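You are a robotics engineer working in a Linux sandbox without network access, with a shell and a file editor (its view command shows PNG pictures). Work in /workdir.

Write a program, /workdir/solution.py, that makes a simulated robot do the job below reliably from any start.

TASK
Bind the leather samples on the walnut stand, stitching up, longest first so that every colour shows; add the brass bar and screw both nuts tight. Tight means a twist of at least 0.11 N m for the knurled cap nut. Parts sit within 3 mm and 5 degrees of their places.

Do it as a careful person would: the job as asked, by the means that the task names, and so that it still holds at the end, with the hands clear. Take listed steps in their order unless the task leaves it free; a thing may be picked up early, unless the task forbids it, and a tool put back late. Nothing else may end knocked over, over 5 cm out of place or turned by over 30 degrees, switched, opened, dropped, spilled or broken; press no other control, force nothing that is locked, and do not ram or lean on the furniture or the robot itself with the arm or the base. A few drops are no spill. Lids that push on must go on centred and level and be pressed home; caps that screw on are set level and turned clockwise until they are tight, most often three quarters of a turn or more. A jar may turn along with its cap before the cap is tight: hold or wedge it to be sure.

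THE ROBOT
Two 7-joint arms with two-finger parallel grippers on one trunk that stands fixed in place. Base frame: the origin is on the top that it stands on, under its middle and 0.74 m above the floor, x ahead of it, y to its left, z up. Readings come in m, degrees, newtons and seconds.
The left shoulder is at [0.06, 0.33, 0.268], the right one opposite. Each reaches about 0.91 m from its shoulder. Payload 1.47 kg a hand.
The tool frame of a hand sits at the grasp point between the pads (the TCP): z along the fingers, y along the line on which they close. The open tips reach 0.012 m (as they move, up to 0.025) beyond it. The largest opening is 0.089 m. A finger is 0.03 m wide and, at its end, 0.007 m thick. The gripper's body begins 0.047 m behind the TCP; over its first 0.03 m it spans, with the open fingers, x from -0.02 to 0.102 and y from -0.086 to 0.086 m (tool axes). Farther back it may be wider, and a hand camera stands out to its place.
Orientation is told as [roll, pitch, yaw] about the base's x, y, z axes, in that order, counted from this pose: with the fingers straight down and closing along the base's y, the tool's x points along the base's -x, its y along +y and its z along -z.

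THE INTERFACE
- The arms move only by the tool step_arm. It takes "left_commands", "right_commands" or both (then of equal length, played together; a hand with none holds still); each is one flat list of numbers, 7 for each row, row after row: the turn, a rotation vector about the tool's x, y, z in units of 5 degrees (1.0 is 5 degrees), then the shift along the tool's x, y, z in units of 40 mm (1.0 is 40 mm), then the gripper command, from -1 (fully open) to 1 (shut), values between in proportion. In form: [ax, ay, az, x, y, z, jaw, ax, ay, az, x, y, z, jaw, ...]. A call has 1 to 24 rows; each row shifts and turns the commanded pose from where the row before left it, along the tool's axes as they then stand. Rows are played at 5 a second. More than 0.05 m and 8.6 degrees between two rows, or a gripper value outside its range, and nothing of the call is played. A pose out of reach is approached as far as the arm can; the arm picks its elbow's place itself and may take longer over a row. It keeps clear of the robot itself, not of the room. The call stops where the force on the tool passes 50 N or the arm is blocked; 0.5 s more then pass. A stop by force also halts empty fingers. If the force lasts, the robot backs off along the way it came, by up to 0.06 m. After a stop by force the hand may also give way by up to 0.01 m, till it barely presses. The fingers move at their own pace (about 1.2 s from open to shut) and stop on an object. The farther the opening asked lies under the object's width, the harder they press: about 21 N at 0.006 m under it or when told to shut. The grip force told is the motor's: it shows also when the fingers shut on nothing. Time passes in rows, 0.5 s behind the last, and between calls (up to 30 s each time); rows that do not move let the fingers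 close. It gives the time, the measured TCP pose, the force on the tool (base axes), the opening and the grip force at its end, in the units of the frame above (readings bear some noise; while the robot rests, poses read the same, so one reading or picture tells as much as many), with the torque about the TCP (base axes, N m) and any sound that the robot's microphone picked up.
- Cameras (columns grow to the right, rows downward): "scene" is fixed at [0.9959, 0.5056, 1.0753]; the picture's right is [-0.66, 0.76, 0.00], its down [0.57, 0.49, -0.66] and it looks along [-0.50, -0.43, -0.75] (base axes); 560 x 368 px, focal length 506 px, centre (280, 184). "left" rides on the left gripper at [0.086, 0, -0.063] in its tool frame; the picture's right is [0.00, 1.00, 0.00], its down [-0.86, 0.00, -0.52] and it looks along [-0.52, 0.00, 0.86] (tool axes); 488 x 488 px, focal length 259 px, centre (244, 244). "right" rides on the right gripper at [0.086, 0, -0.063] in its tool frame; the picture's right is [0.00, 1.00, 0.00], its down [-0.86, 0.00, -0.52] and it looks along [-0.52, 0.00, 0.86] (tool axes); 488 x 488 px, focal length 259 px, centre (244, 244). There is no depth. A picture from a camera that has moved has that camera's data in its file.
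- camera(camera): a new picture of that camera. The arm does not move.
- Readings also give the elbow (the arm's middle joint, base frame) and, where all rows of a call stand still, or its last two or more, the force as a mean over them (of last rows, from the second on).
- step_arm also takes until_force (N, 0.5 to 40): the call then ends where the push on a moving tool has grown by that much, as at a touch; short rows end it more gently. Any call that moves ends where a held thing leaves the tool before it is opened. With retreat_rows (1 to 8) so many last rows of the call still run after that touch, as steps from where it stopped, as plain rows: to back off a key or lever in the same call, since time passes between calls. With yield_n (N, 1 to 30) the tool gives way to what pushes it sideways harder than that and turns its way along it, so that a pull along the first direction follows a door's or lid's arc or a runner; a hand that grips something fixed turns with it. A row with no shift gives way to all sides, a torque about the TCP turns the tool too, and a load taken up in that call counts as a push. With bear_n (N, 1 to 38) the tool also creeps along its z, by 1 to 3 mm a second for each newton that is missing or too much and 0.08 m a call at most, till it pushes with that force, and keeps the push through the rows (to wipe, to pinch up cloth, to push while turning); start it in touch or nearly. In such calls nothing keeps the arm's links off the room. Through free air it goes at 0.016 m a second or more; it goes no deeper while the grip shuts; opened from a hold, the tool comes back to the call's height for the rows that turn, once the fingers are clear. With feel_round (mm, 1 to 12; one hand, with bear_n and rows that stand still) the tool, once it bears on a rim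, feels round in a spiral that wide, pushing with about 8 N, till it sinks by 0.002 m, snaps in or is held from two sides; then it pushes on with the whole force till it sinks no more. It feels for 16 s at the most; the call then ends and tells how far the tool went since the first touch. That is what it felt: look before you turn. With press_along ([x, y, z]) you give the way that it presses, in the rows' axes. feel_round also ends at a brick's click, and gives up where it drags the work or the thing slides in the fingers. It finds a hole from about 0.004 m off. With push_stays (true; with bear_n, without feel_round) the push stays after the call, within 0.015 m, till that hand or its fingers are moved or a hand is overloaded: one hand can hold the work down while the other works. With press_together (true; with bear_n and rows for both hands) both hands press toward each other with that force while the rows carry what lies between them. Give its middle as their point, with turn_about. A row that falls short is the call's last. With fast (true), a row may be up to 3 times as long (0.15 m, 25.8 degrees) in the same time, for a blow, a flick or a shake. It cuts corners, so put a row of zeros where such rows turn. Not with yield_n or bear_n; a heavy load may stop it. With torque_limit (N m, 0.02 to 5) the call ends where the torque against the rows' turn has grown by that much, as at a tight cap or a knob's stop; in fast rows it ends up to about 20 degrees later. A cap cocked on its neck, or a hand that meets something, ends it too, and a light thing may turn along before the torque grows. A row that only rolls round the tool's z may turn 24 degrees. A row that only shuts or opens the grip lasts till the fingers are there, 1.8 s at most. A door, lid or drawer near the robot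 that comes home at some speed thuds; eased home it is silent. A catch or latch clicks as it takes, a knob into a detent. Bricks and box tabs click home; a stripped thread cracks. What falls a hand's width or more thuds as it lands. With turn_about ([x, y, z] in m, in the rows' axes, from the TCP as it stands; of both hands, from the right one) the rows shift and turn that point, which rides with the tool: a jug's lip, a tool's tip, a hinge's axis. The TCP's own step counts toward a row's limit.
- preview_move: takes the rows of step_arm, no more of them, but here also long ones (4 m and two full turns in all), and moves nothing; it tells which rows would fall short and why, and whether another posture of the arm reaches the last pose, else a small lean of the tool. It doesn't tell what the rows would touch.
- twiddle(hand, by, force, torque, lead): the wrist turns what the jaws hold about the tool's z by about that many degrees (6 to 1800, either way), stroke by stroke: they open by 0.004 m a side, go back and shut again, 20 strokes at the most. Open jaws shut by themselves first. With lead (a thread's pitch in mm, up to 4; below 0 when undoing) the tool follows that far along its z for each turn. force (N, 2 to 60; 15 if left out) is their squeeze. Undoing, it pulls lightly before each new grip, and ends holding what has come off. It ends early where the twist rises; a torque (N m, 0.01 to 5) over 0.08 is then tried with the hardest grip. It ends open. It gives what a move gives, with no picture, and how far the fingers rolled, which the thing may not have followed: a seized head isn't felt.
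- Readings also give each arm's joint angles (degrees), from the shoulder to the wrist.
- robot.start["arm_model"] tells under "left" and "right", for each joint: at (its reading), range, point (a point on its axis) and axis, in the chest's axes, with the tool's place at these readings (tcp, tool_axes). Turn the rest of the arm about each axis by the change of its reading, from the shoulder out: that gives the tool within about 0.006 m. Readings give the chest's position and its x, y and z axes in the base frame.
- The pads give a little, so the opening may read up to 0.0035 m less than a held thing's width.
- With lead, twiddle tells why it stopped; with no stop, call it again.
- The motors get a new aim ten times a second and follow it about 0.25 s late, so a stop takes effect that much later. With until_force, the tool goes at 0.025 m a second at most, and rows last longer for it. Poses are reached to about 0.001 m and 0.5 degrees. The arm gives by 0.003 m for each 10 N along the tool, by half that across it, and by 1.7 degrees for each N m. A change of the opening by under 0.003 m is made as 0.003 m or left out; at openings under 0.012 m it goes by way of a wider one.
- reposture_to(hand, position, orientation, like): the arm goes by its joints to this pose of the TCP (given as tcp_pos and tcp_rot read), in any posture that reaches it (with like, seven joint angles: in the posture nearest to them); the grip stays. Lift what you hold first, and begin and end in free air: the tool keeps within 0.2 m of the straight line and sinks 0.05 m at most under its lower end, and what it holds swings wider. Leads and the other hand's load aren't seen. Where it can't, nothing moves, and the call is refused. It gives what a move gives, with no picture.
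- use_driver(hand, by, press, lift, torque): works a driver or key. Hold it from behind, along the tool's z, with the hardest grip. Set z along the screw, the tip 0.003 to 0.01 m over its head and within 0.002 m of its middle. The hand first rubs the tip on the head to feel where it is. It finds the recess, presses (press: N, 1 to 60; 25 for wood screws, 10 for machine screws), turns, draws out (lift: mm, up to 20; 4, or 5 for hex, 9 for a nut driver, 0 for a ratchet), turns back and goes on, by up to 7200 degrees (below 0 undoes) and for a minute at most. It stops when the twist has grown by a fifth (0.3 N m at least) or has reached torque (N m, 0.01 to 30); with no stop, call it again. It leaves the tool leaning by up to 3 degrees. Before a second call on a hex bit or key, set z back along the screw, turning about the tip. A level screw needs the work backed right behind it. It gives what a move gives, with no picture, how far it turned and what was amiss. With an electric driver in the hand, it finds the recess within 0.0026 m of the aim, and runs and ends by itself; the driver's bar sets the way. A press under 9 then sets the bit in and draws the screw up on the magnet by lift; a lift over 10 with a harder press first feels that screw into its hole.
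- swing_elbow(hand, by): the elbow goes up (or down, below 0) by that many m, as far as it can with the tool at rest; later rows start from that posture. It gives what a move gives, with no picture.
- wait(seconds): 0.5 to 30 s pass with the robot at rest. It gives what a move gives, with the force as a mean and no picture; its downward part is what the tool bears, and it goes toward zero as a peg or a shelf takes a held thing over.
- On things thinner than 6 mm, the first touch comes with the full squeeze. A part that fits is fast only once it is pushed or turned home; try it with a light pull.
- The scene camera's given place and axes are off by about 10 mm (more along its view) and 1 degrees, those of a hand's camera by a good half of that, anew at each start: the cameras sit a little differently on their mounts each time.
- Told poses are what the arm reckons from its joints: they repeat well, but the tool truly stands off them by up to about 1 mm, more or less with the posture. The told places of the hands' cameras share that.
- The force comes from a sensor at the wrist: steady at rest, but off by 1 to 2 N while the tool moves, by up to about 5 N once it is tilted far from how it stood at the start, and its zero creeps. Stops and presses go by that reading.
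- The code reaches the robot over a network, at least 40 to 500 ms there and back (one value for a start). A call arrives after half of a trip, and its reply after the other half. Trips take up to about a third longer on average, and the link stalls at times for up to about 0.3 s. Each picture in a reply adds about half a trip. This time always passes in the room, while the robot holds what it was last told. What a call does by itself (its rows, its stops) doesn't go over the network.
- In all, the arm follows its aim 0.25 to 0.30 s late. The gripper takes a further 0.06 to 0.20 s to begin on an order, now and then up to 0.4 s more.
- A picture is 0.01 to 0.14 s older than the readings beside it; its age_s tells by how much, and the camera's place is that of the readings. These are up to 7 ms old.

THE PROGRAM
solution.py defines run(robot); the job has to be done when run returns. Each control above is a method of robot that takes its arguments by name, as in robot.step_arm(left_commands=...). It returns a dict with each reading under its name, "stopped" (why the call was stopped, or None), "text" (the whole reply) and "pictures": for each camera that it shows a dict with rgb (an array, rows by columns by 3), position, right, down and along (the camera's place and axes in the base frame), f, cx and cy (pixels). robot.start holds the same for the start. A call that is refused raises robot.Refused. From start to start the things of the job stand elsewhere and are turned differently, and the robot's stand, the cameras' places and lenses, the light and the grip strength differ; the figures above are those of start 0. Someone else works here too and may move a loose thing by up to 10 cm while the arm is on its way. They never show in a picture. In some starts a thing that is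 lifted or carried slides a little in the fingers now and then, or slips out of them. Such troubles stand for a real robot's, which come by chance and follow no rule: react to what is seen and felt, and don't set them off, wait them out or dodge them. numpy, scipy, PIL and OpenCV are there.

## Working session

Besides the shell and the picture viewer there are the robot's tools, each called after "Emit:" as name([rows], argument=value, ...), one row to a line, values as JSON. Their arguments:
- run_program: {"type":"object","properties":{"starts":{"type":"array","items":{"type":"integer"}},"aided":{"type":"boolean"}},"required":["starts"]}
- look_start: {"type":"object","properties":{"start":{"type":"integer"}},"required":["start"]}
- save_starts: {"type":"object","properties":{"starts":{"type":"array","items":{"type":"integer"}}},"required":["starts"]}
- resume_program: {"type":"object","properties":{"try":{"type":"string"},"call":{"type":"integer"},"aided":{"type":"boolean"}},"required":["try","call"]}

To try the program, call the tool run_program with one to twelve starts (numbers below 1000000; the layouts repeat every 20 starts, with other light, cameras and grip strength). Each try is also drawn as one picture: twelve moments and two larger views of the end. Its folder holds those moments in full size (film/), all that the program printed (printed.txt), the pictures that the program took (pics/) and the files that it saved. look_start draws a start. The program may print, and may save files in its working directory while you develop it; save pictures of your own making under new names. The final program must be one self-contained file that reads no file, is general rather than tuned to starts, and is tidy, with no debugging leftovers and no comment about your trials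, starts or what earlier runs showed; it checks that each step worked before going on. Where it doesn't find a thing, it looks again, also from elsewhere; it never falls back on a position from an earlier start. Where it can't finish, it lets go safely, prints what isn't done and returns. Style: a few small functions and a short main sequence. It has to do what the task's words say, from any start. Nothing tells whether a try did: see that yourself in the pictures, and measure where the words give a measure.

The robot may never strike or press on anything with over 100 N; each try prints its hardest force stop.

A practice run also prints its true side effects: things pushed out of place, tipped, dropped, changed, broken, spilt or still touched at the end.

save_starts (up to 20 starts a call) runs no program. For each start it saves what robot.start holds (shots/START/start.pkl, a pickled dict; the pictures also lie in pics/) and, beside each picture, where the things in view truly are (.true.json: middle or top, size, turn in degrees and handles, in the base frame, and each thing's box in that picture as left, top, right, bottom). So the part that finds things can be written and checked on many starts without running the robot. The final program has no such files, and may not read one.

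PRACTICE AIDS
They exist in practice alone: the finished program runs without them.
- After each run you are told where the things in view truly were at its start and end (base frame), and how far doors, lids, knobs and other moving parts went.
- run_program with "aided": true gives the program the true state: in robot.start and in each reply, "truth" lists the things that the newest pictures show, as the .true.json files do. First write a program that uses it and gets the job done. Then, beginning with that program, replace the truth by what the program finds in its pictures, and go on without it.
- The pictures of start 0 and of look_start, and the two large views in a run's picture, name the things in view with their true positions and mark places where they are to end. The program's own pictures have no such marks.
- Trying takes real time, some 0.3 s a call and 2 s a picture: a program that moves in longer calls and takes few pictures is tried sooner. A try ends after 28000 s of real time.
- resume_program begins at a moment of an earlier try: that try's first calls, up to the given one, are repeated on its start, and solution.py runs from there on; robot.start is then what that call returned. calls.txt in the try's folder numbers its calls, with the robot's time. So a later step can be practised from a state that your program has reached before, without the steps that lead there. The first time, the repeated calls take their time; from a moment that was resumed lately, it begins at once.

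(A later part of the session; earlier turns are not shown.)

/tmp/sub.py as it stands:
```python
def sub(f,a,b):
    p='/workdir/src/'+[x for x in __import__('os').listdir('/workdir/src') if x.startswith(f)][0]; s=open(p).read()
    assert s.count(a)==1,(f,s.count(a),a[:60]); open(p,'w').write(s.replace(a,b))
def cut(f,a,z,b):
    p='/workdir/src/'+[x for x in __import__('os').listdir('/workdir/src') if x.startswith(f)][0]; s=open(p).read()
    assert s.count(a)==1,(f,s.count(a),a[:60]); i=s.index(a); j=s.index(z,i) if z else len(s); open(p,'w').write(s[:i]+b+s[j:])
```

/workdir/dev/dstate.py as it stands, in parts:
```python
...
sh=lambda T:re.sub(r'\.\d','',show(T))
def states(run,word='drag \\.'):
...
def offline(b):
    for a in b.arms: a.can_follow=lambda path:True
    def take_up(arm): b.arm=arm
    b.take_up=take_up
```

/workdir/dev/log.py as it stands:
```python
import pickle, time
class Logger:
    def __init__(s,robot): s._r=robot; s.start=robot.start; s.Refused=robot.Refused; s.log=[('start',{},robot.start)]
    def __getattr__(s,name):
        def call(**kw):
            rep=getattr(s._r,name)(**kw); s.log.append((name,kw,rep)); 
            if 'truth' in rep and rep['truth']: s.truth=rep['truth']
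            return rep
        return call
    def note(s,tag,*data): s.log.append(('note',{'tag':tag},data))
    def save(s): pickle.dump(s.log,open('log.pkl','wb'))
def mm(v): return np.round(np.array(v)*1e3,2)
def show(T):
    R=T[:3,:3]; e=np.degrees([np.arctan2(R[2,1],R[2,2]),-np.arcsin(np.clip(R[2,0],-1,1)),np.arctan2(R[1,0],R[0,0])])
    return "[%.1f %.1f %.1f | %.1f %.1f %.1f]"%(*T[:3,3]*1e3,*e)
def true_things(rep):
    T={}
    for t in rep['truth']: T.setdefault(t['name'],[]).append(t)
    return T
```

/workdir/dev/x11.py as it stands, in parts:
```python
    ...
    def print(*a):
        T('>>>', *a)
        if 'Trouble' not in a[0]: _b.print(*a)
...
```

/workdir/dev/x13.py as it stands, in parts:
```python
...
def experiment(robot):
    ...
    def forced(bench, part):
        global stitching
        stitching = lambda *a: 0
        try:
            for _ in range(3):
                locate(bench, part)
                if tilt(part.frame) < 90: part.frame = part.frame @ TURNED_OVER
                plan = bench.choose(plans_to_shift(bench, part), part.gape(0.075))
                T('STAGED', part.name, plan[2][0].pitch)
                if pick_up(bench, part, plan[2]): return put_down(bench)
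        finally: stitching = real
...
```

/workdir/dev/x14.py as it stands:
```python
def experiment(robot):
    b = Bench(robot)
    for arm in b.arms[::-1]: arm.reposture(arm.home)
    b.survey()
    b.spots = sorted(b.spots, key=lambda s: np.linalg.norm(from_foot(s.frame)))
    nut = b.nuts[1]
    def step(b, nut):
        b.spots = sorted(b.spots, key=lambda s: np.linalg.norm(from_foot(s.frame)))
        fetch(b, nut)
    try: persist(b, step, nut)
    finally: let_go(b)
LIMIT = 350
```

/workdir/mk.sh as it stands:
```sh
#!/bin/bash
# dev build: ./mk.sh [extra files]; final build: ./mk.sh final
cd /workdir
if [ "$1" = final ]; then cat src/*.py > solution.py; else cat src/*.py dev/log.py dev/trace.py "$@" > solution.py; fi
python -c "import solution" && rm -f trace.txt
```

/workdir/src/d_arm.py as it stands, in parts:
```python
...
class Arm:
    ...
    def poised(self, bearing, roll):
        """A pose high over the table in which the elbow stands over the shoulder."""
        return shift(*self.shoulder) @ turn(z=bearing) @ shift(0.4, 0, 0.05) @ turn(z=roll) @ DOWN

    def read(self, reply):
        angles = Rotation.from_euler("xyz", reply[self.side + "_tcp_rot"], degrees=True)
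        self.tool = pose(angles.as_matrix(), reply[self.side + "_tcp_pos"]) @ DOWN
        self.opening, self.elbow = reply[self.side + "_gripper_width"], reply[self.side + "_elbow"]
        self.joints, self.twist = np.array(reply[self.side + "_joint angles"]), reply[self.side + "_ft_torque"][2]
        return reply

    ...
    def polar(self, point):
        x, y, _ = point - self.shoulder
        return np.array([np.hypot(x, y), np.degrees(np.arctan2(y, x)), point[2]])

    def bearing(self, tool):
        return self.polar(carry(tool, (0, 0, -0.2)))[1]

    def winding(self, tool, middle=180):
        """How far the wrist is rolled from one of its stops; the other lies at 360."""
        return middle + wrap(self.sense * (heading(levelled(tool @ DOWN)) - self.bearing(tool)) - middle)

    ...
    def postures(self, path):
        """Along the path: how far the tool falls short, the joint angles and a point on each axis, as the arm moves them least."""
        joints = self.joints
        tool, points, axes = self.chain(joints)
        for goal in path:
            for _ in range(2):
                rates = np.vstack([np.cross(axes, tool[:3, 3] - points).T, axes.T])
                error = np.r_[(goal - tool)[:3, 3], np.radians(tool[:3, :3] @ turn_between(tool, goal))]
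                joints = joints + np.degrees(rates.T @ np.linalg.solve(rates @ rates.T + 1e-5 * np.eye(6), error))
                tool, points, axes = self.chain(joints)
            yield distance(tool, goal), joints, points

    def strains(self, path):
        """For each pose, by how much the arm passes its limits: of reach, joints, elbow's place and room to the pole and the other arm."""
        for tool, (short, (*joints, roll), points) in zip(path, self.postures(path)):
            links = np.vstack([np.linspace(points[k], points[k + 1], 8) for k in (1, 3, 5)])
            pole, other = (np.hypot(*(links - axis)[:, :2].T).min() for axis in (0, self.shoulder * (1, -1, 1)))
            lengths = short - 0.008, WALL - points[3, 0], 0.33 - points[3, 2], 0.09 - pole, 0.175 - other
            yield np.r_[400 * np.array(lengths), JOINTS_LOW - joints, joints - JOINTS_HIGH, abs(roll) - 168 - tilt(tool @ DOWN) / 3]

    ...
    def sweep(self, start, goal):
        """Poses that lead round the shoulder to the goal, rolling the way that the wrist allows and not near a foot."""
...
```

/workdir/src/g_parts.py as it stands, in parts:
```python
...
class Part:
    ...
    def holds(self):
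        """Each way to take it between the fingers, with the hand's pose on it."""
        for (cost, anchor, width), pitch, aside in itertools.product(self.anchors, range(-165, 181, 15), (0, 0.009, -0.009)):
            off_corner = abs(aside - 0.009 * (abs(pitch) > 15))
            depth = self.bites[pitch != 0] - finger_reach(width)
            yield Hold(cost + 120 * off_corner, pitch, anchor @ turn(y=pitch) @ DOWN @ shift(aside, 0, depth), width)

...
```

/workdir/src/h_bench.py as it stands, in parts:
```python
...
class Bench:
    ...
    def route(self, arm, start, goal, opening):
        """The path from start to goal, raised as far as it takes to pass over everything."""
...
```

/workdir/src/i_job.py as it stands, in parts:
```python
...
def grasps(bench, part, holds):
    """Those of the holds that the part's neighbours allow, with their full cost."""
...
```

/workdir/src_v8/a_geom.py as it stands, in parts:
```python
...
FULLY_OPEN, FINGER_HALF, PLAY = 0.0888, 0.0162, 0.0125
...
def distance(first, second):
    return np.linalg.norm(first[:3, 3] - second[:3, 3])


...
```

```bash
cd /workdir && cat /tmp/q9.py; cat /tmp/q11.py; python /tmp/q9.py 047_start14 84 100; python /tmp/q9.py 048_start14 82 90; cat dev/dstate.py
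```

```text
exec(open('/workdir/dev/dstate.py').read())
np.set_printoptions(precision=3,suppress=True,linewidth=200)
L=[x for x in readlog(sys.argv[1]) if x[0]!='note']
for i in range(int(sys.argv[2]),int(sys.argv[3])):
    n,kw,r=L[i]
    if 'left_joint angles' in r and n!='preview_move': print(i,n,np.array(r['left_tcp_pos']),r['left_tcp_rot'],np.array(r['left_joint angles']),np.array(r['left_elbow']),r['stopped'], r['text'][:90].replace('\n',' ') if n=='swing_elbow' else '')
exec(open('/workdir/dev/dstate.py').read())
np.set_printoptions(precision=3,suppress=True,linewidth=200)
call,b,part,_=next(states('042_start94')); offline(b)
arm=b.arms[0]; b.spots=[]
def report(path):
    S=np.array(list(arm.strains(path))); PP=list(arm.postures(path)); s,j,p=PP[-1]
    return 'top %.3f'%max(t[2,3] for t in path),j.round(),'min elbow x %.3f'%min(p[3,0] for s,j,p in PP),{k:round(v) for k,v in enumerate(S.max(0)) if v>0}
for xyz in ((0.017,0.256,0.0005),(0.1,0.239,0.0005),(0.162,0.309,0.0085)):
  part.frame=shift(*xyz); print(xyz)
  pre=arm.poised(arm.polar(part.frame[:3,3])[1]/2,180)
  arm.joints=np.array([-arm.sense*arm.bearing(pre),-15,0,120,0,75,arm.winding(pre)-180]); *_,(e,j,p)=arm.postures([pre]*6); arm.joints=j; arm.tool=arm.aim=pre
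  for h in sorted(grasps(b,part,part.holds()),key=lambda h:h.cost)[:9]:
    tool=part.frame@h.pose; path=b.route(arm,arm.aim,tool,FULLY_OPEN)+[tool]
    if max(t[2,3] for t in path)<0.5: print('  %.1f'%h.cost,sh(tool),*report(path))
84 step_arm [0.225 0.153 0.095] [11.7, 31.3, -8.3] [   3.2   -4.    38.1  144.8    8.6   71.4 -156.3] [0.079 0.297 0.563] None 
85 step_arm [0.402 0.407 0.253] [10.3, 1.8, 51.3] [ -23.4  -17.9   13.2  129.4   -2.7   76.1 -139.1] [0.027 0.303 0.563] None 
86 step_arm [0.366 0.587 0.319] [-0.3, -0.2, 79.9] [ -37.4  -15.7   -2.3  118.2   -0.6   77.2 -139.6] [0.036 0.314 0.564] None 
87 reposture_to [0.366 0.587 0.318] [-0.2, -0.2, 79.8] [ -37.4  -15.8   -2.3  118.5   -0.6   77.  -139.6] [0.036 0.314 0.564] None 
88 reposture_to [0.183 0.113 0.21 ] [-0.3, 0.0, 119.5] [ 32.5 -50.1  23.9 156.6  18.8  71.8 -18.2] [-0.115  0.416  0.493] None 
92 swing_elbow [0.184 0.113 0.21 ] [-0.2, 0.0, 119.5] [ 51.1 -46.1   8.2 157.2   6.1  68.8  -5.9] [-0.056  0.462  0.509] None time: 191.3 left_tcp_pos: [0.1836, 0.1125, 0.2099] left_tcp_rot: [-0.2, 0.0, 119.5] left_c
93 step_arm [0.184 0.113 0.21 ] [-0.2, 0.0, 119.5] [ 51.  -46.2   8.3 157.1   6.2  68.8  -6. ] [-0.056  0.461  0.508] None 
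94 swing_elbow [0.184 0.113 0.21 ] [-0.2, 0.0, 119.5] [ 51.  -46.2   8.3 157.1   6.2  68.8  -6. ] [-0.056  0.461  0.508] None time: 193.3 left_tcp_pos: [0.1836, 0.1125, 0.21] left_tcp_rot: [-0.2, 0.0, 119.5] left_con
95 step_arm [0.183 0.113 0.21 ] [-0.2, 0.0, 119.5] [ 51.1 -46.4   8.4 157.2   6.3  68.9  -5.9] [-0.057  0.462  0.508] None 
96 swing_elbow [0.183 0.113 0.21 ] [-0.2, 0.0, 119.5] [ 51.1 -46.4   8.3 157.2   6.2  68.9  -5.9] [-0.057  0.462  0.508] None time: 195.2 left_tcp_pos: [0.1827, 0.1127, 0.21] left_tcp_rot: [-0.2, 0.0, 119.5] left_con
97 step_arm [0.192 0.12  0.21 ] [-1.5, -1.5, 117.0] [ 50.5 -45.2   7.6 156.5   3.9  69.8  -8.6] [-0.054  0.458  0.511] None 
98 swing_elbow [0.191 0.12  0.21 ] [-1.5, -1.5, 117.0] [ 50.5 -45.2   7.7 156.5   4.   69.8  -8.5] [-0.054  0.458  0.511] None time: 197.2 left_tcp_pos: [0.1913, 0.1199, 0.2098] left_tcp_rot: [-1.5, -1.5, 117.0] left_
99 step_arm [0.198 0.128 0.2  ] [-2.6, -3.1, 113.3] [ 50.5 -44.2   7.  157.5   1.8  68.9 -12.1] [-0.051  0.455  0.515] None 
82 step_arm [0.228 0.156 0.094] [11.8, 31.8, -8.2] [   2.8   -3.1   37.7  144.4    7.9   71.5 -156.4] [0.084 0.297 0.563] None 
83 step_arm [0.402 0.409 0.252] [10.3, 1.7, 51.4] [ -23.8  -17.7   13.4  129.5   -2.8   75.7 -139.2] [0.028 0.302 0.563] None 
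84 step_arm [0.367 0.587 0.318] [0.0, 0.0, 80.1] [ -38.5  -15.3   -1.3  118.1   -0.4   77.2 -139.6] [0.038 0.314 0.565] None 
85 reposture_to [0.367 0.587 0.318] [0.1, -0.1, 80.0] [ -38.4  -15.3   -1.2  118.1   -0.5   77.2 -139.5] [0.038 0.314 0.564] None 
86 reposture_to [ 0.258 -0.017  0.318] [0.0, 0.1, 119.7] [ 58.5 -15.5   1.6 118.2   0.4  77.1  -0.4] [0.044 0.353 0.564] None 
88 wait [ 0.258 -0.017  0.318] [0.0, 0.2, 119.7] [ 58.5 -15.5   1.6 118.2   0.4  77.1  -0.4] [0.044 0.353 0.564] None 
89 step_arm [ 0.258 -0.017  0.318] [0.0, 0.2, 119.7] [ 58.5 -15.5   1.6 118.2   0.4  77.1  -0.4] [0.044 0.353 0.564] None 
"""states at each drag (or any trace word) from the traces"""
exec(open('/workdir/dev/sload.py').read())
def P(txt):
    n=[float(x) for x in re.search(r'\[(-?[\d.]+) (-?[\d.]+) (-?[\d.]+) \| (-?[\d.]+) (-?[\d.]+) (-?[\d.]+)\]',txt).groups()]
    return pose(Rotation.from_euler('xyz',n[3:],degrees=True).as_matrix(),np.array(n[:3])/1e3)
START={k:v for k,v in pickle.load(open('/tmp/fd/'+sorted(__import__('os').listdir('/tmp/fd'))[0],'rb'))['start'].items()}
sh=lambda T:re.sub(r'\.\d','',show(T))
def states(run,word='drag \\.'):
    first={}; cur={}; spots=[]; names=[]; boards0=None; insurvey=False; tracks=[]
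    lines=open(f'/workdir/runs/{run}/trace.txt').readlines()
    for i,l in enumerate(lines):
        m=re.search(r'#(\d+)',l)
        if not m: continue
        call=int(m.group(1))
        if '] survey .' in l: insurvey=True; tracks=[]; spots=[]
        if 'level_mount ->' in l: stand=P(l)
        if 'track ->' in l:
            if insurvey: tracks.append(P(l))
            else: stand=P(l)
        if m:=re.search(r'\]     sample (\d+)( @)?',l):
            cur[int(m.group(1))]=P(l) if m.group(2) else None
            if m.group(2): first.setdefault(int(m.group(1)),P(l))
        if m:=re.search(r'locate -> None sample (\d+) @',l): cur[int(m.group(1))]=P(l)
        if m:=re.search(r'spot box .*\]\[ *([\d.]+) +([\d.]+) +([\d.]+)',l): h=np.array([float(x) for x in m.groups()])/1e3; spots.append(Box(P(l),*[(-x,x) for x in h]))
        if 'survey ->' in l:
            insurvey=False; boards=[shift(z=-t[2,3])@t for t in tracks[-2:]]; boards0=boards0 or boards
            if len(tracks)==3: stand=tracks[0]
        if (m:=re.search(r'\] (bind|fasten) \. ([^@\n]*)',l)) and m.group(2).strip() not in names: names.append(m.group(2).strip())
        if re.search(r'\] +'+word,l) and names:
            b=Bench(FakeRobot(START)); b.stand=stand; b.bound=b.parts[:len(names)-1]; make_boards(b,boards0,first); b.spots=list(spots); home(b)
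            for B,f in zip(b.boards,boards): B.frame=f
            for k,s in enumerate(b.samples):
                if s not in b.bound: s.frame=cur.get(k+1)
            part=b.parts[len(b.bound)]
            if '@[' in l: part.frame=P(l)
            yield call,b,part,lines[i:]
def offline(b):
    for a in b.arms: a.can_follow=lambda path:True
    def take_up(arm): b.arm=arm
    b.take_up=take_up
```

```bash
cd /workdir && cat > /tmp/q12.py <<'E'
exec(open('/workdir/dev/dstate.py').read())
np.set_printoptions(precision=3,suppress=True,linewidth=200)
for call,b,part,_ in states('048_start14'):
  offline(b); print(call, sh(part.frame))
  arm=b.arms[0]; b.spots=[s for s in b.spots if distance(s.frame,part.frame)>0.03]
  def report(path):
    S=np.array(list(arm.strains(path))); PP=list(arm.postures(path)); s,j,p=PP[-1]
    return 'top %.3f'%max(t[2,3] for t in path),j.round(),'short %.4f'%s,'min elbow x %.3f'%min(p[3,0] for s,j,p in PP),{k:round(v,1) for k,v in enumerate(S.max(0)) if v>0}
  pre=arm.poised(arm.polar(part.frame[:3,3])[1]/2,180)
  arm.joints=np.array([-arm.sense*arm.bearing(pre),-15,0,120,0,75,arm.winding(pre)-180]); *_,(e,j,p)=arm.postures([pre]*6); arm.joints=j; arm.tool=arm.aim=pre
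  for h in sorted(grasps(b,part,part.holds()),key=lambda h:h.cost)[:9]:
    tool=part.frame@h.pose; path=b.route(arm,arm.aim,tool,FULLY_OPEN)+[tool]
    print('  %.1f'%h.cost,sh(tool),*report(path))
    print('      sweep',*report(arm.sweep(arm.aim,tool)))
  if call>140: break
E
./mk.sh; python /tmp/q12.py; python /tmp/q9.py 047_start14 100 116
```

```text
100 swing_elbow [0.198 0.128 0.2  ] [-2.7, -3.1, 113.3] [ 50.5 -44.2   7.  157.5   1.8  69.  -12. ] [-0.051  0.455  0.514] None time: 199.1 left_tcp_pos: [0.1982, 0.1281, 0.1996] left_tcp_rot: [-2.7, -3.1, 113.3] left_
101 step_arm [0.205 0.137 0.188] [-4.0, -5.0, 110.9] [ 50.  -42.8   6.8 158.5  -0.5  68.  -14.2] [-0.048  0.449  0.518] None 
102 swing_elbow [0.205 0.137 0.189] [-4.0, -5.0, 110.9] [ 50.  -42.8   6.9 158.5  -0.5  68.  -14.2] [-0.048  0.449  0.518] None time: 201.0 left_tcp_pos: [0.2051, 0.1367, 0.1886] left_tcp_rot: [-4.0, -5.0, 110.9] left_
103 step_arm [0.212 0.145 0.179] [-4.4, -6.8, 107.9] [ 49.7 -41.4   6.1 159.3  -2.5  67.  -17.2] [-0.044  0.444  0.522] None 
104 swing_elbow [0.212 0.145 0.179] [-4.5, -6.8, 107.9] [ 49.7 -41.4   6.1 159.3  -2.5  67.  -17.2] [-0.044  0.444  0.522] None time: 203.0 left_tcp_pos: [0.2117, 0.1446, 0.1787] left_tcp_rot: [-4.5, -6.8, 107.9] left_
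105 step_arm [0.217 0.153 0.168] [-5.1, -8.9, 105.0] [ 49.3 -39.8   5.8 160.3  -4.7  65.8 -19.7] [-0.04   0.438  0.527] None 
106 step_arm [0.149 0.187 0.145] [0.1, -29.9, 74.7] [ 60.1 -35.2  17.  161.6  -6.3  77.9 -30.7] [-0.017  0.433  0.537] None 
107 step_arm [0.017 0.243 0.144] [0.1, -29.9, 74.6] [ 82.2 -52.9  28.2 167.6  16.7  92.8 -14.9] [0.008 0.531 0.482] None 
108 step_arm [0.014 0.248 0.144] [0.2, -29.9, 74.6] [ 83.2 -54.2  28.3 168.1  17.4  93.8 -14.4] [0.01  0.536 0.477] None 
109 step_arm [0.014 0.248 0.053] [0.1, -30.1, 74.7] [ 83.8 -35.3  36.1 176.1  23.8  67.7 -11.9] [0.015 0.46  0.532] None 
110 wait [0.014 0.248 0.053] [0.2, -29.9, 74.7] [ 83.9 -35.6  36.  176.2  23.9  67.7 -12. ] [0.015 0.462 0.531] None 
112 step_arm [0.014 0.247 0.061] [0.2, -29.8, 74.7] [ 84.1 -37.7  35.2 175.8  23.4  70.1 -12.2] [0.015 0.471 0.526] None 
113 step_arm [0.014 0.247 0.03 ] [0.2, -30.0, 74.7] [ 84.8 -26.4  34.9 177.   22.1  58.2  -9.7] [0.022 0.418 0.55 ] None 
114 step_arm [0.014 0.247 0.03 ] [0.2, -29.9, 74.7] [ 84.8 -26.4  35.  177.   22.2  58.2  -9.7] [0.022 0.419 0.55 ] None 
115 step_arm [0.005 0.23  0.051] [0.2, -29.9, 74.7] [ 83.7 -27.7  34.2 172.7  20.2  63.4  -9. ] [0.02  0.424 0.548] None 
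```

```bash
cd /workdir && grep -n "locate\|drag" runs/048_start14/trace.txt | head -8 | cut -c1-200; mkdir -p runs/tmp14; (echo "[ 0 #0 cpu 0] bind . sample 1"; cat runs/048_start14/trace.txt) > runs/tmp14/trace.txt; sed -i "s/states('048_start14')/states('tmp14')/; s/  offline(b); print/  f=part.frame; part.frame=None; part=b.nuts[1]; part.frame=f; offline(b); print/" /tmp/q12.py; python /tmp/q12.py; rm -r runs/tmp14
```

```text
45:[ 158.9 #80 cpu   58]   locate -> None the second nut @[16.6 256.6 0.5 | 0.0 -0.0 0.0]
51:[ 183.9 #87 cpu   67] drag . the second nut @[16.6 256.6 0.5 | 0.0 -0.0 0.0]
101:[ 252.7 #130 cpu   73]   locate -> None the second nut @[16.3 256.8 0.5 | 0.0 -0.0 0.0]
107:[ 277.7 #137 cpu   82] drag . the second nut @[16.3 256.8 0.5 | 0.0 -0.0 0.0]
157:[ 352.9 #181 cpu   93]   locate -> None the second nut @[16.7 256.6 0.5 | 0.0 -0.0 0.0]
163:[ 378.1 #188 cpu  102] drag . the second nut @[16.7 256.6 0.5 | 0.0 -0.0 0.0]
213:[ 446.9 #232 cpu  108]   locate -> None the second nut @[16.7 256.8 0.5 | 0.0 -0.0 0.0]
219:[ 472.6 #239 cpu  117] drag . the second nut @[16.7 256.8 0.5 | 0.0 -0.0 0.0]
87 [16 256 0 | 0 -0 0]
  2.2 [16 244 24 | 180 -60 90] top 0.725 [ 663.  -77. -755. -446. -325.  266.  -20.] short 0.0012 min elbow x -0.222 {0: np.float64(392.7), 1: np.float64(40.9), 2: np.float64(79.3), 3: np.float64(27.0), 7: np.float64(619.8), 8: np.float64(498.3), 9: np.float64(175.5), 11: np.float64(513.5), 12: np.float64(20.3), 15: np.float64(386.5), 16: np.float64(154.0), 17: np.float64(205.9)}
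      sweep top 0.318 [  82.   16.   15.  155.    4.   70. -174.] short 0.0000 min elbow x 0.046 {3: np.float64(12.0), 17: np.float64(3.2)}
  3.2 [16 243 23 | 180 15 -90] top 0.318 [ 99. -48.  23. 190.  29.  54.   3.] short 0.0056 min elbow x -0.029 {14: np.float64(11.3)}
      sweep top 0.318 [105. -52.   9. 191.  15.  56.   9.] short 0.0000 min elbow x 0.022 {14: np.float64(12.1)}
  3.9 [16 247 23 | 180 30 -90] top 0.318 [ 85. -21.  25. 178.  22.  53.  -2.] short 0.0055 min elbow x 0.011 {}
      sweep top 0.318 [ 90. -23.  18. 178.  17.  54.   1.] short 0.0000 min elbow x 0.038 {}
  5.6 [16 240 16 | 180 -60 90] top 0.717 [  847.   189.  1160. -1247.    66.  2244.  -466.] short 0.3799 min elbow x -0.207 {0: np.float64(394.2), 1: np.float64(35.0), 2: np.float64(140.2), 3: np.float64(18.8), 5: np.float64(857.1), 6: np.float64(723.1), 7: np.float64(7.6), 8: np.float64(1362.2), 9: np.float64(551.5), 10: np.float64(613.8), 11: np.float64(1553.0), 12: np.float64(88.7), 13: np.float64(1618.0), 14: np.float64(143.0), 15: np.float64(241.5), 16: np.float64(2415.5), 17: np.float64(2055.2)}
      sweep top 0.318 [  81.   18.   16.  154.    3.   69. -174.] short 0.0000 min elbow x 0.046 {3: np.float64(12.6), 17: np.float64(2.5)}
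  5.6 [20 241 16 | 180 -60 105] top 0.318 [  82.   17.    6.  156.   10.   67. -176.] short 0.0016 min elbow x 0.046 {17: np.float64(7.3)}
      sweep top 0.318 [  74.   17.   13.  156.    8.   67. -175.] short 0.0000 min elbow x 0.046 {17: np.float64(2.6)}
  5.9 [14 247 23 | 180 30 -105] top 0.318 [ 88. -21.  31. 177.  21.  52.  -8.] short 0.0080 min elbow x -0.006 {0: np.float64(0.0)}
      sweep top 0.318 [ 95. -22.  21. 178.  14.  54.  -4.] short 0.0000 min elbow x 0.032 {}
137 [16 256 0 | 0 -0 0]
  2.2 [16 245 24 | 180 -60 90] top 0.725 [-1876.  -503. -1677.   243.  -460.  -493.  -979.] short 0.0954 min elbow x -0.158 {0: np.float64(347.4), 1: np.float64(15.2), 2: np.float64(137.6), 3: np.float64(19.6), 5: np.float64(1716.4), 6: np.float64(1101.7), 7: np.float64(1517.1), 8: np.float64(239.0), 9: np.float64(884.4), 10: np.float64(592.7), 12: np.float64(12.7), 13: np.float64(163.8), 14: np.float64(460.4), 16: np.float64(108.4), 17: np.float64(1782.2)}
      sweep top 0.318 [  82.   16.   15.  155.    4.   70. -174.] short 0.0000 min elbow x 0.046 {3: np.float64(12.0), 17: np.float64(3.3)}
  3.9 [16 247 23 | 180 30 -90] top 0.318 [ 85. -21.  25. 178.  22.  53.  -2.] short 0.0055 min elbow x 0.012 {}
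      sweep top 0.318 [ 90. -23.  17. 179.  17.  54.   1.] short 0.0000 min elbow x 0.038 {}
  5.6 [16 240 16 | 180 -60 90] top 0.717 [ -173.   813.   103.  -557.  -840.   816. -1673.] short 0.5147 min elbow x -0.225 {0: np.float64(303.9), 1: np.float64(42.0), 2: np.float64(27.0), 3: np.float64(21.0), 5: np.float64(13.1), 7: np.float64(68.3), 8: np.float64(594.6), 9: np.float64(938.7), 11: np.float64(466.6), 12: np.float64(713.4), 14: np.float64(63.0), 16: np.float64(656.1), 17: np.float64(1608.3)}
      sweep top 0.318 [  81.   18.   16.  154.    3.   69. -174.] short 0.0000 min elbow x 0.046 {3: np.float64(12.6), 17: np.float64(2.5)}
  5.6 [20 241 16 | 180 -60 105] top 0.318 [  82.   17.    6.  156.   10.   67. -176.] short 0.0016 min elbow x 0.046 {17: np.float64(7.3)}
      sweep top 0.318 [  74.   17.   13.  156.    9.   67. -175.] short 0.0000 min elbow x 0.046 {17: np.float64(2.6)}
  5.9 [13 247 23 | 180 30 -105] top 0.318 [ 87. -21.  32. 177.  21.  52.  -8.] short 0.0085 min elbow x -0.006 {0: np.float64(0.2)}
      sweep top 0.318 [ 96. -22.  21. 178.  15.  54.  -4.] short 0.0000 min elbow x 0.032 {}
188 [16 256 0 | 0 -0 0]
  2.2 [16 244 24 | 180 -60 90] top 0.725 [  628.  -493. -1255.  -203. -1677.  -768. -1010.] short 0.4386 min elbow x -0.222 {0: np.float64(340.1), 1: np.float64(40.9), 2: np.float64(143.4), 3: np.float64(19.7), 6: np.float64(392.6), 7: np.float64(1599.8), 8: np.float64(238.0), 9: np.float64(1517.5), 10: np.float64(1060.7), 11: np.float64(935.6), 14: np.float64(78.3), 15: np.float64(309.3), 16: np.float64(73.8), 17: np.float64(822.4)}
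      sweep top 0.318 [  82.   16.   15.  155.    4.   70. -174.] short 0.0000 min elbow x 0.046 {3: np.float64(11.9), 17: np.float64(3.2)}
  3.2 [16 243 23 | 180 15 -90] top 0.318 [ 99. -49.  23. 190.  29.  54.   3.] short 0.0056 min elbow x -0.029 {14: np.float64(11.3)}
      sweep top 0.318 [105. -52.   9. 191.  15.  56.   9.] short 0.0000 min elbow x 0.022 {14: np.float64(12.1)}
  3.9 [16 247 23 | 180 30 -90] top 0.318 [ 85. -21.  25. 178.  22.  53.  -2.] short 0.0055 min elbow x 0.011 {}
      sweep top 0.318 [ 90. -23.  18. 178.  17.  54.   1.] short 0.0000 min elbow x 0.038 {}
  5.6 [16 240 16 | 180 -60 90] top 0.717 [ 1757.  1693.  1674.  -198.  2141.   282. -2595.] short 0.4611 min elbow x -0.217 {0: np.float64(504.5), 1: np.float64(38.6), 2: np.float64(139.4), 3: np.float64(18.8), 7: np.float64(611.5), 8: np.float64(246.4), 9: np.float64(43.4), 10: np.float64(258.2), 11: np.float64(2516.3), 12: np.float64(1835.4), 13: np.float64(1528.4), 14: np.float64(789.2), 15: np.float64(2117.3), 16: np.float64(561.5), 17: np.float64(2449.5)}
      sweep top 0.318 [  81.   18.   16.  154.    3.   69. -174.] short 0.0000 min elbow x 0.046 {3: np.float64(12.5), 17: np.float64(2.5)}
  5.6 [20 241 16 | 180 -60 105] top 0.318 [  82.   17.    6.  156.   10.   67. -176.] short 0.0016 min elbow x 0.046 {17: np.float64(7.3)}
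      sweep top 0.318 [  74.   17.   13.  156.    8.   67. -175.] short 0.0000 min elbow x 0.046 {17: np.float64(2.6)}
  5.9 [14 247 23 | 180 30 -105] top 0.318 [ 88. -21.  31. 177.  21.  52.  -8.] short 0.0079 min elbow x -0.006 {}
      sweep top 0.318 [ 95. -22.  21. 178.  14.  54.  -4.] short 0.0000 min elbow x 0.032 {}
```

```bash
cd /workdir && python - <<'E'
exec(open('/tmp/sub.py').read())
sub('d_','for _ in range(2):\n                rates','for _ in range(3):\n                rates')
sub('d_','short - 0.008','short - 0.005')
E
./mk.sh dev/x14.py; sed -i 's/^LIMIT = 350/LIMIT = 170/' dev/x14.py; ./mk.sh dev/x14.py
```

```text
(no output)
```

Emit:
run_program(starts=[14,34,54], aided=true)

```text
start 14: the program ran to its end; ended at 304 s after 157 calls; force stops 0; side effects: none; picture: runs/049_start14/film.png
truly, at the start (base frame, m): walnut sample stand middle [0.36, 0.049, 0.044], turned -91.0 degrees; black leather sample middle [0.228, 0.245, 0.019], turned 90.0 degrees; red leather sample middle [0.248, -0.074, 0.019], turned 88.0 degrees; blue leather sample middle [0.236, -0.238, 0.019], turned 88.0 degrees; brown leather sample middle [0.211, 0.163, 0.019], turned 90.0 degrees; green leather sample middle [0.228, -0.155, 0.019], turned 88.0 degrees; orange leather sample middle [0.392, -0.161, 0.019], turned 88.0 degrees; grey leather sample middle [0.375, 0.163, 0.019], turned 90.0 degrees; yellow leather sample middle [0.399, -0.244, 0.019], turned 88.0 degrees; pink leather sample middle [0.409, -0.08, 0.019], turned 88.0 degrees; cream leather sample middle [0.388, 0.245, 0.019], turned 90.0 degrees; knurled cap nut middle [0.47, 0.245, 0.007], turned -143.0 degrees; knurled cap nut middle [0.017, 0.256, 0.007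], turned 98.0 degrees; short divider middle [0.391, -0.328, 0.025], turned -180.0 degrees; short divider middle [0.391, -0.37, 0.025], turned -180.0 degrees; red dauber middle [0.281, -0.33, 0.058], turned 90.0 degrees
truly, at the end (base frame, m): walnut sample stand middle [0.36, 0.049, 0.044], turned -91.0 degrees; black leather sample middle [0.228, 0.245, 0.019], turned 90.0 degrees; red leather sample middle [0.248, -0.074, 0.019], turned 88.0 degrees; blue leather sample middle [0.236, -0.238, 0.019], turned 88.0 degrees; brown leather sample middle [0.212, 0.163, 0.019], turned 90.0 degrees; green leather sample middle [0.228, -0.155, 0.019], turned 88.0 degrees; orange leather sample middle [0.392, -0.161, 0.019], turned 88.0 degrees; grey leather sample middle [0.375, 0.163, 0.019], turned 90.0 degrees; yellow leather sample middle [0.399, -0.244, 0.019], turned 88.0 degrees; pink leather sample middle [0.409, -0.08, 0.019], turned 88.0 degrees; cream leather sample middle [0.389, 0.245, 0.019], turned 90.0 degrees; brass binding bar middle [0.22, 0.38, 0.008], turned 33.0 degrees; knurled cap nut middle [0.47, 0.245, 0.007], turned -143.0 degrees; knurled cap nut middle [0.315, 0.315, 0.015], turned -172.0 degrees; long divider middle [0.416, -0.62, 0.025], turned 90.0 degrees; letter a type middle [0.287, 0.523, 0.02], turned 90.0 degrees

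start 34: the program ran to its end; ended at 293 s after 157 calls; force stops 0; side effects: none; picture: runs/049_start34/film.png
truly, at the start (base frame, m): walnut sample stand middle [0.36, 0.049, 0.044], turned -91.0 degrees; black leather sample middle [0.228, 0.245, 0.019], turned 90.0 degrees; red leather sample middle [0.248, -0.074, 0.019], turned 88.0 degrees; blue leather sample middle [0.236, -0.238, 0.019], turned 88.0 degrees; brown leather sample middle [0.211, 0.163, 0.019], turned 90.0 degrees; green leather sample middle [0.228, -0.155, 0.019], turned 88.0 degrees; orange leather sample middle [0.392, -0.161, 0.019], turned 88.0 degrees; grey leather sample middle [0.375, 0.163, 0.019], turned 90.0 degrees; yellow leather sample middle [0.399, -0.244, 0.019], turned 88.0 degrees; pink leather sample middle [0.409, -0.08, 0.019], turned 88.0 degrees; cream leather sample middle [0.388, 0.245, 0.019], turned 90.0 degrees; brass binding bar middle [0.22, 0.38, 0.008], turned 33.0 degrees; knurled cap nut middle [0.47, 0.245, 0.007], turned -143.0 degrees; knurled cap nut middle [0.017, 0.256, 0.007], turned 98.0 degrees; short divider middle [0.391, -0.328, 0.025], turned -180.0 degrees; short divider middle [0.391, -0.37, 0.025], turned -180.0 degrees
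truly, at the end (base frame, m): walnut sample stand middle [0.36, 0.049, 0.044], turned -91.0 degrees; black leather sample middle [0.228, 0.245, 0.019], turned 90.0 degrees; red leather sample middle [0.248, -0.074, 0.019], turned 88.0 degrees; blue leather sample middle [0.236, -0.238, 0.019], turned 88.0 degrees; brown leather sample middle [0.212, 0.163, 0.019], turned 90.0 degrees; green leather sample middle [0.228, -0.155, 0.019], turned 88.0 degrees; orange leather sample middle [0.392, -0.161, 0.019], turned 88.0 degrees; grey leather sample middle [0.375, 0.163, 0.019], turned 90.0 degrees; yellow leather sample middle [0.399, -0.244, 0.019], turned 88.0 degrees; pink leather sample middle [0.409, -0.08, 0.019], turned 88.0 degrees; cream leather sample middle [0.388, 0.245, 0.019], turned 90.0 degrees; brass binding bar middle [0.22, 0.38, 0.008], turned 33.0 degrees; knurled cap nut middle [0.47, 0.245, 0.007], turned -143.0 degrees; knurled cap nut middle [0.316, 0.317, 0.015], turned -172.0 degrees; long divider middle [0.416, -0.62, 0.025], turned 90.0 degrees; letter n type middle [0.287, 0.577, 0.02], turned 90.0 degrees

start 54: the program ran to its end; ended at 370 s after 217 calls; force stops 0; side effects: none; picture: runs/049_start54/film.png
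truly, at the start (base frame, m): walnut sample stand middle [0.36, 0.049, 0.044], turned -91.0 degrees; black leather sample middle [0.228, 0.245, 0.019], turned 90.0 degrees; red leather sample middle [0.248, -0.074, 0.019], turned 88.0 degrees; blue leather sample middle [0.236, -0.238, 0.019], turned 88.0 degrees; brown leather sample middle [0.211, 0.163, 0.019], turned 90.0 degrees; green leather sample middle [0.228, -0.155, 0.019], turned 88.0 degrees; orange leather sample middle [0.392, -0.161, 0.019], turned 88.0 degrees; grey leather sample middle [0.375, 0.163, 0.019], turned 90.0 degrees; yellow leather sample middle [0.399, -0.244, 0.019], turned 88.0 degrees; pink leather sample middle [0.409, -0.08, 0.019], turned 88.0 degrees; cream leather sample middle [0.388, 0.245, 0.019], turned 90.0 degrees; brass binding bar middle [0.22, 0.38, 0.008], turned 33.0 degrees; knurled cap nut middle [0.47, 0.245, 0.007], turned -143.0 degrees; knurled cap nut middle [0.017, 0.256, 0.007], turned 98.0 degrees; short divider middle [0.391, -0.328, 0.025], turned -180.0 degrees; red dauber middle [0.281, -0.33, 0.058], turned 90.0 degrees
truly, at the end (base frame, m): walnut sample stand middle [0.36, 0.049, 0.044], turned -91.0 degrees; black leather sample middle [0.228, 0.245, 0.019], turned 90.0 degrees; red leather sample middle [0.248, -0.074, 0.019], turned 88.0 degrees; brown leather sample middle [0.211, 0.163, 0.019], turned 90.0 degrees; grey leather sample middle [0.375, 0.163, 0.019], turned 90.0 degrees; cream leather sample middle [0.388, 0.245, 0.019], turned 90.0 degrees; brass binding bar middle [0.22, 0.38, 0.008], turned 33.0 degrees; knurled cap nut middle [0.316, 0.315, 0.015], turned -143.0 degrees; long divider middle [0.416, -0.62, 0.025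], turned 90.0 degrees; letter n type middle [0.287, 0.577, 0.02], turned 90.0 degrees; letter a type middle [0.287, 0.523, 0.02], turned 90.0 degrees; long divider stand middle [0.416, -0.62, 0.009], turned 90.0 degrees; walnut shoe-care box middle [0.27, -0.62, 0.022], turned 90.0 degrees; letter g type middle [0.233, 0.577, 0.02], turned 90.0 degrees; letter w type middle [0.233, 0.523, 0.02], turned 90.0 degrees; short divider middle [0.391, -0.412, 0.025], turned -180.0 degrees
Trouble: the second nut is not where it was.
```

```bash
cd /workdir && grep -v "picture\|track\|sample [0-9]\|spot box" runs/049_start54/trace.txt | sed -n 1,70p | cut -c1-200
```

```text
[   5.1 #2 cpu    0] survey .
[  45.0 #36 cpu    4]   find_stand -> ([425.3 47.5 0.0 | -0.0 0.0 178.6], 0.846)
[  64.0 #50 cpu    5]   level_mount -> ([425.0 47.0 -0.1 | -0.0 0.0 178.6], 0.793)
[  64.0 #50 cpu    5] park .
[  93.3 #68 cpu    5]   level_mount -> ([424.0 47.3 0.5 | -0.0 0.0 178.7], 0.760)
[  93.3 #68 cpu   47]   refit -> ([295.4 205.4 -0.8 | -0.0 -0.0 -0.1], 0.271)
[  93.3 #68 cpu   53]   refit -> ([317.4 -159.2 -0.8 | 0.0 0.0 -2.2], 0.721)
[  93.3 #68 cpu   53]   survey -> None
[  93.3 #68 cpu   53] look_round . [0.016 0.256 0.006] 0.017
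[  93.3 #68 cpu   54] park .
[ 133.4 #73 cpu   55]   choose 15 -> left 2.13 [27.4 168.0 40.9 | 180.0 -40.0 150.0]
[ 149.0 #79 cpu   55]   choose 3 -> left NONE
[ 149.0 #79 cpu   55]   look_round -> [1]
[ 149.0 #79 cpu   56]   fit_nut -> ([17.1 256.9 -1.0 | 0.0 -0.0 0.0], 0.474)
[ 149.0 #79 cpu   56]   locate -> None the second nut @[17.1 256.9 0.5 | 0.0 -0.0 0.0]
[ 149.0 #79 cpu   56]   choose 0 -> left NONE
[ 149.0 #79 cpu   60]   choose 5 -> left NONE
[ 149.0 #79 cpu   60] park .
[ 173.9 #87 cpu   64]     preview row 24: the arm would meet the robot's body; short by 0.097 m and 0.0 degrees; another posture of the arm reac [17.1 247.5 23.7 | 180.0 30.0 -90.0]
[ 173.9 #88 cpu   64]   choose 5 -> left 7.36 [14.7 247.8 23.7 | 180.0 30.0 -105.0]
[ 194.5 #95 cpu   65]   fit_nut -> ([17.0 256.0 0.5 | 0.0 -0.0 0.0], 0.246)
[ 194.5 #95 cpu   65]   fit_nut -> ([17.1 256.9 0.5 | 0.0 -0.0 0.0], 0.010)
[ 194.5 #95 cpu   65] >>> Trouble: the second nut is not where it was.
[ 194.5 #95 cpu   65] let_go .
[ 197.9 #98 cpu   65] park .
[ 213.6 #103 cpu   65]     use swing_elbow {'by': 0.1} -> None None [380.9 390.6 231.3 | -179.7 11.7 -101.9] 88.9
[ 215.3 #105 cpu   65]     use swing_elbow {'by': 0.1} -> None None [383.7 406.1 238.8 | -179.5 10.6 -101.5] 88.9
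[ 216.9 #107 cpu   65]     use swing_elbow {'by': 0.1} -> None None [386.3 421.6 247.5 | -179.1 9.9 -101.4] 88.9
[ 218.9 #109 cpu   65]     use swing_elbow {'by': 0.1} -> None None [388.2 436.8 253.9 | -179.6 8.5 -101.5] 88.9
[ 223.1 #112 cpu   65] survey .
[ 263.2 #146 cpu   66]   refit -> ([424.4 47.0 0.3 | -0.0 -0.0 178.6], 0.842)
[ 263.2 #146 cpu   66]   refit -> ([295.4 244.9 -0.8 | -0.0 -0.0 -0.0], 0.767)
[ 263.2 #146 cpu   66]   refit -> ([317.4 -159.2 -0.9 | 0.0 0.0 -2.2], 0.690)
[ 263.2 #146 cpu   67]   refit -> ([165.8 245.0 20.9 | 0.0 -0.0 -0.0], 0.883)
[ 263.2 #146 cpu   67]   refit -> ([190.7 -72.3 21.2 | -0.0 -0.0 -2.0], 0.896)
[ 263.2 #146 cpu   67]   refit -> ([184.7 -236.2 21.1 | 0.0 -0.0 -1.9], 0.903)
[ 263.2 #146 cpu   67]   refit -> ([165.7 163.1 21.0 | -0.0 -0.0 -0.2], 0.829)
[ 263.2 #146 cpu   67]   refit -> ([187.8 -154.1 21.5 | -0.0 -0.0 -2.0], 0.863)
[ 263.2 #146 cpu   67]   refit -> ([357.6 -160.4 21.0 | 0.0 -0.0 -2.1], 0.828)
[ 263.2 #146 cpu   68]   refit -> ([345.7 162.8 21.1 | -0.0 -0.0 -0.1], 0.877)
[ 263.2 #146 cpu   68]   refit -> ([374.5 -243.3 20.9 | -0.0 0.0 -2.1], 0.839)
[ 263.2 #146 cpu   68]   refit -> ([390.7 -79.4 21.1 | -0.0 -0.0 -2.0], 0.859)
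[ 263.2 #146 cpu   68]   refit -> ([375.7 244.7 21.3 | 0.0 -0.0 0.1], 0.797)
[ 263.2 #146 cpu   68]   survey -> None
[ 263.2 #146 cpu   68] look_round . [0.47  0.246 0.006] 0.017
[ 263.2 #147 cpu   69]   choose 219 -> left 1.32 [500.3 263.3 38.1 | 180.0 0.0 -150.0]
[ 274.8 #153 cpu   69]   choose 119 -> left 1.32 [487.6 216.1 38.1 | 180.0 0.0 120.0]
[ 287.0 #159 cpu   69]   look_round -> [2]
[ 287.0 #159 cpu   70]   fit_nut -> ([469.9 244.8 0.8 | 0.0 -0.0 0.0], 0.439)
[ 287.0 #159 cpu   70]   locate -> None the second nut @[469.9 244.8 0.5 | 0.0 -0.0 0.0]
[ 287.0 #159 cpu   70]   choose 0 -> left NONE
[ 287.0 #160 cpu   73]   choose 124 -> left 0.00 [469.9 244.8 27.7 | 180.0 0.0 -0.0]
[ 298.4 #165 cpu   74]   fit_nut -> ([470.0 244.8 0.7 | 0.0 -0.0 0.0], 0.455)
[ 298.4 #165 cpu   74]   fit_nut -> ([469.9 244.8 0.5 | 0.0 -0.0 0.0], 0.475)
[ 304.4 #169 cpu   74]   pick_up -> True the second nut
[ 304.4 #169 cpu   74] put_down .
[ 304.4 #170 cpu   76]   choose 165 -> left 1.58 [315.3 314.9 35.0 | -179.9 -0.0 0.1]
[ 312.4 #174 cpu   76]     stopped left stopped in row 8 (left hand): the force on the tool changed by as much [315.9 315.3 35.3 | -179.9 0.0 0.1] goal [315.3 314.9 29.0 | -179.9 -0.0 0.1] twist 0.01
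[ 313.6 #175 cpu   76] look_round . [0.315 0.315 0.015] 0.017
[ 313.6 #176 cpu   77]   choose 192 -> left 1.32 [285.5 332.2 47.1 | 180.0 0.0 -30.0]
[ 319.6 #182 cpu   77]   choose 90 -> left 1.32 [332.8 285.0 47.1 | 180.0 0.0 120.0]
[ 327.7 #187 cpu   77]   look_round -> [2]
[ 327.7 #187 cpu   78]   fit_nut -> ([315.9 315.5 8.9 | 0.0 -0.0 0.0], 0.479)
[ 327.7 #187 cpu   78]   locate -> None the second nut @[315.9 315.5 8.5 | 0.0 -0.0 0.0]
[ 327.7 #188 cpu   78]   choose 48 -> left 0.00 [315.9 315.5 35.7 | 180.0 0.0 120.0] [315.9 315.5 35.7 | 180.0 0.0 30.0] [424.0 29.0 103.8 | 180.0 -0.0 178.6]
[ 333.9 #193 cpu   79]   fit_nut -> ([315.8 315.5 9.0 | 0.0 -0.0 0.0], 0.505)
[ 333.9 #193 cpu   79]   fit_nut -> ([315.9 315.1 8.5 | 0.0 -0.0 0.0], 0.556)
[ 351.2 #205 cpu   79]   pick_up -> True the second nut
[ 351.2 #205 cpu   79] let_go .
[ 353.0 #207 cpu   79] put_down .
```

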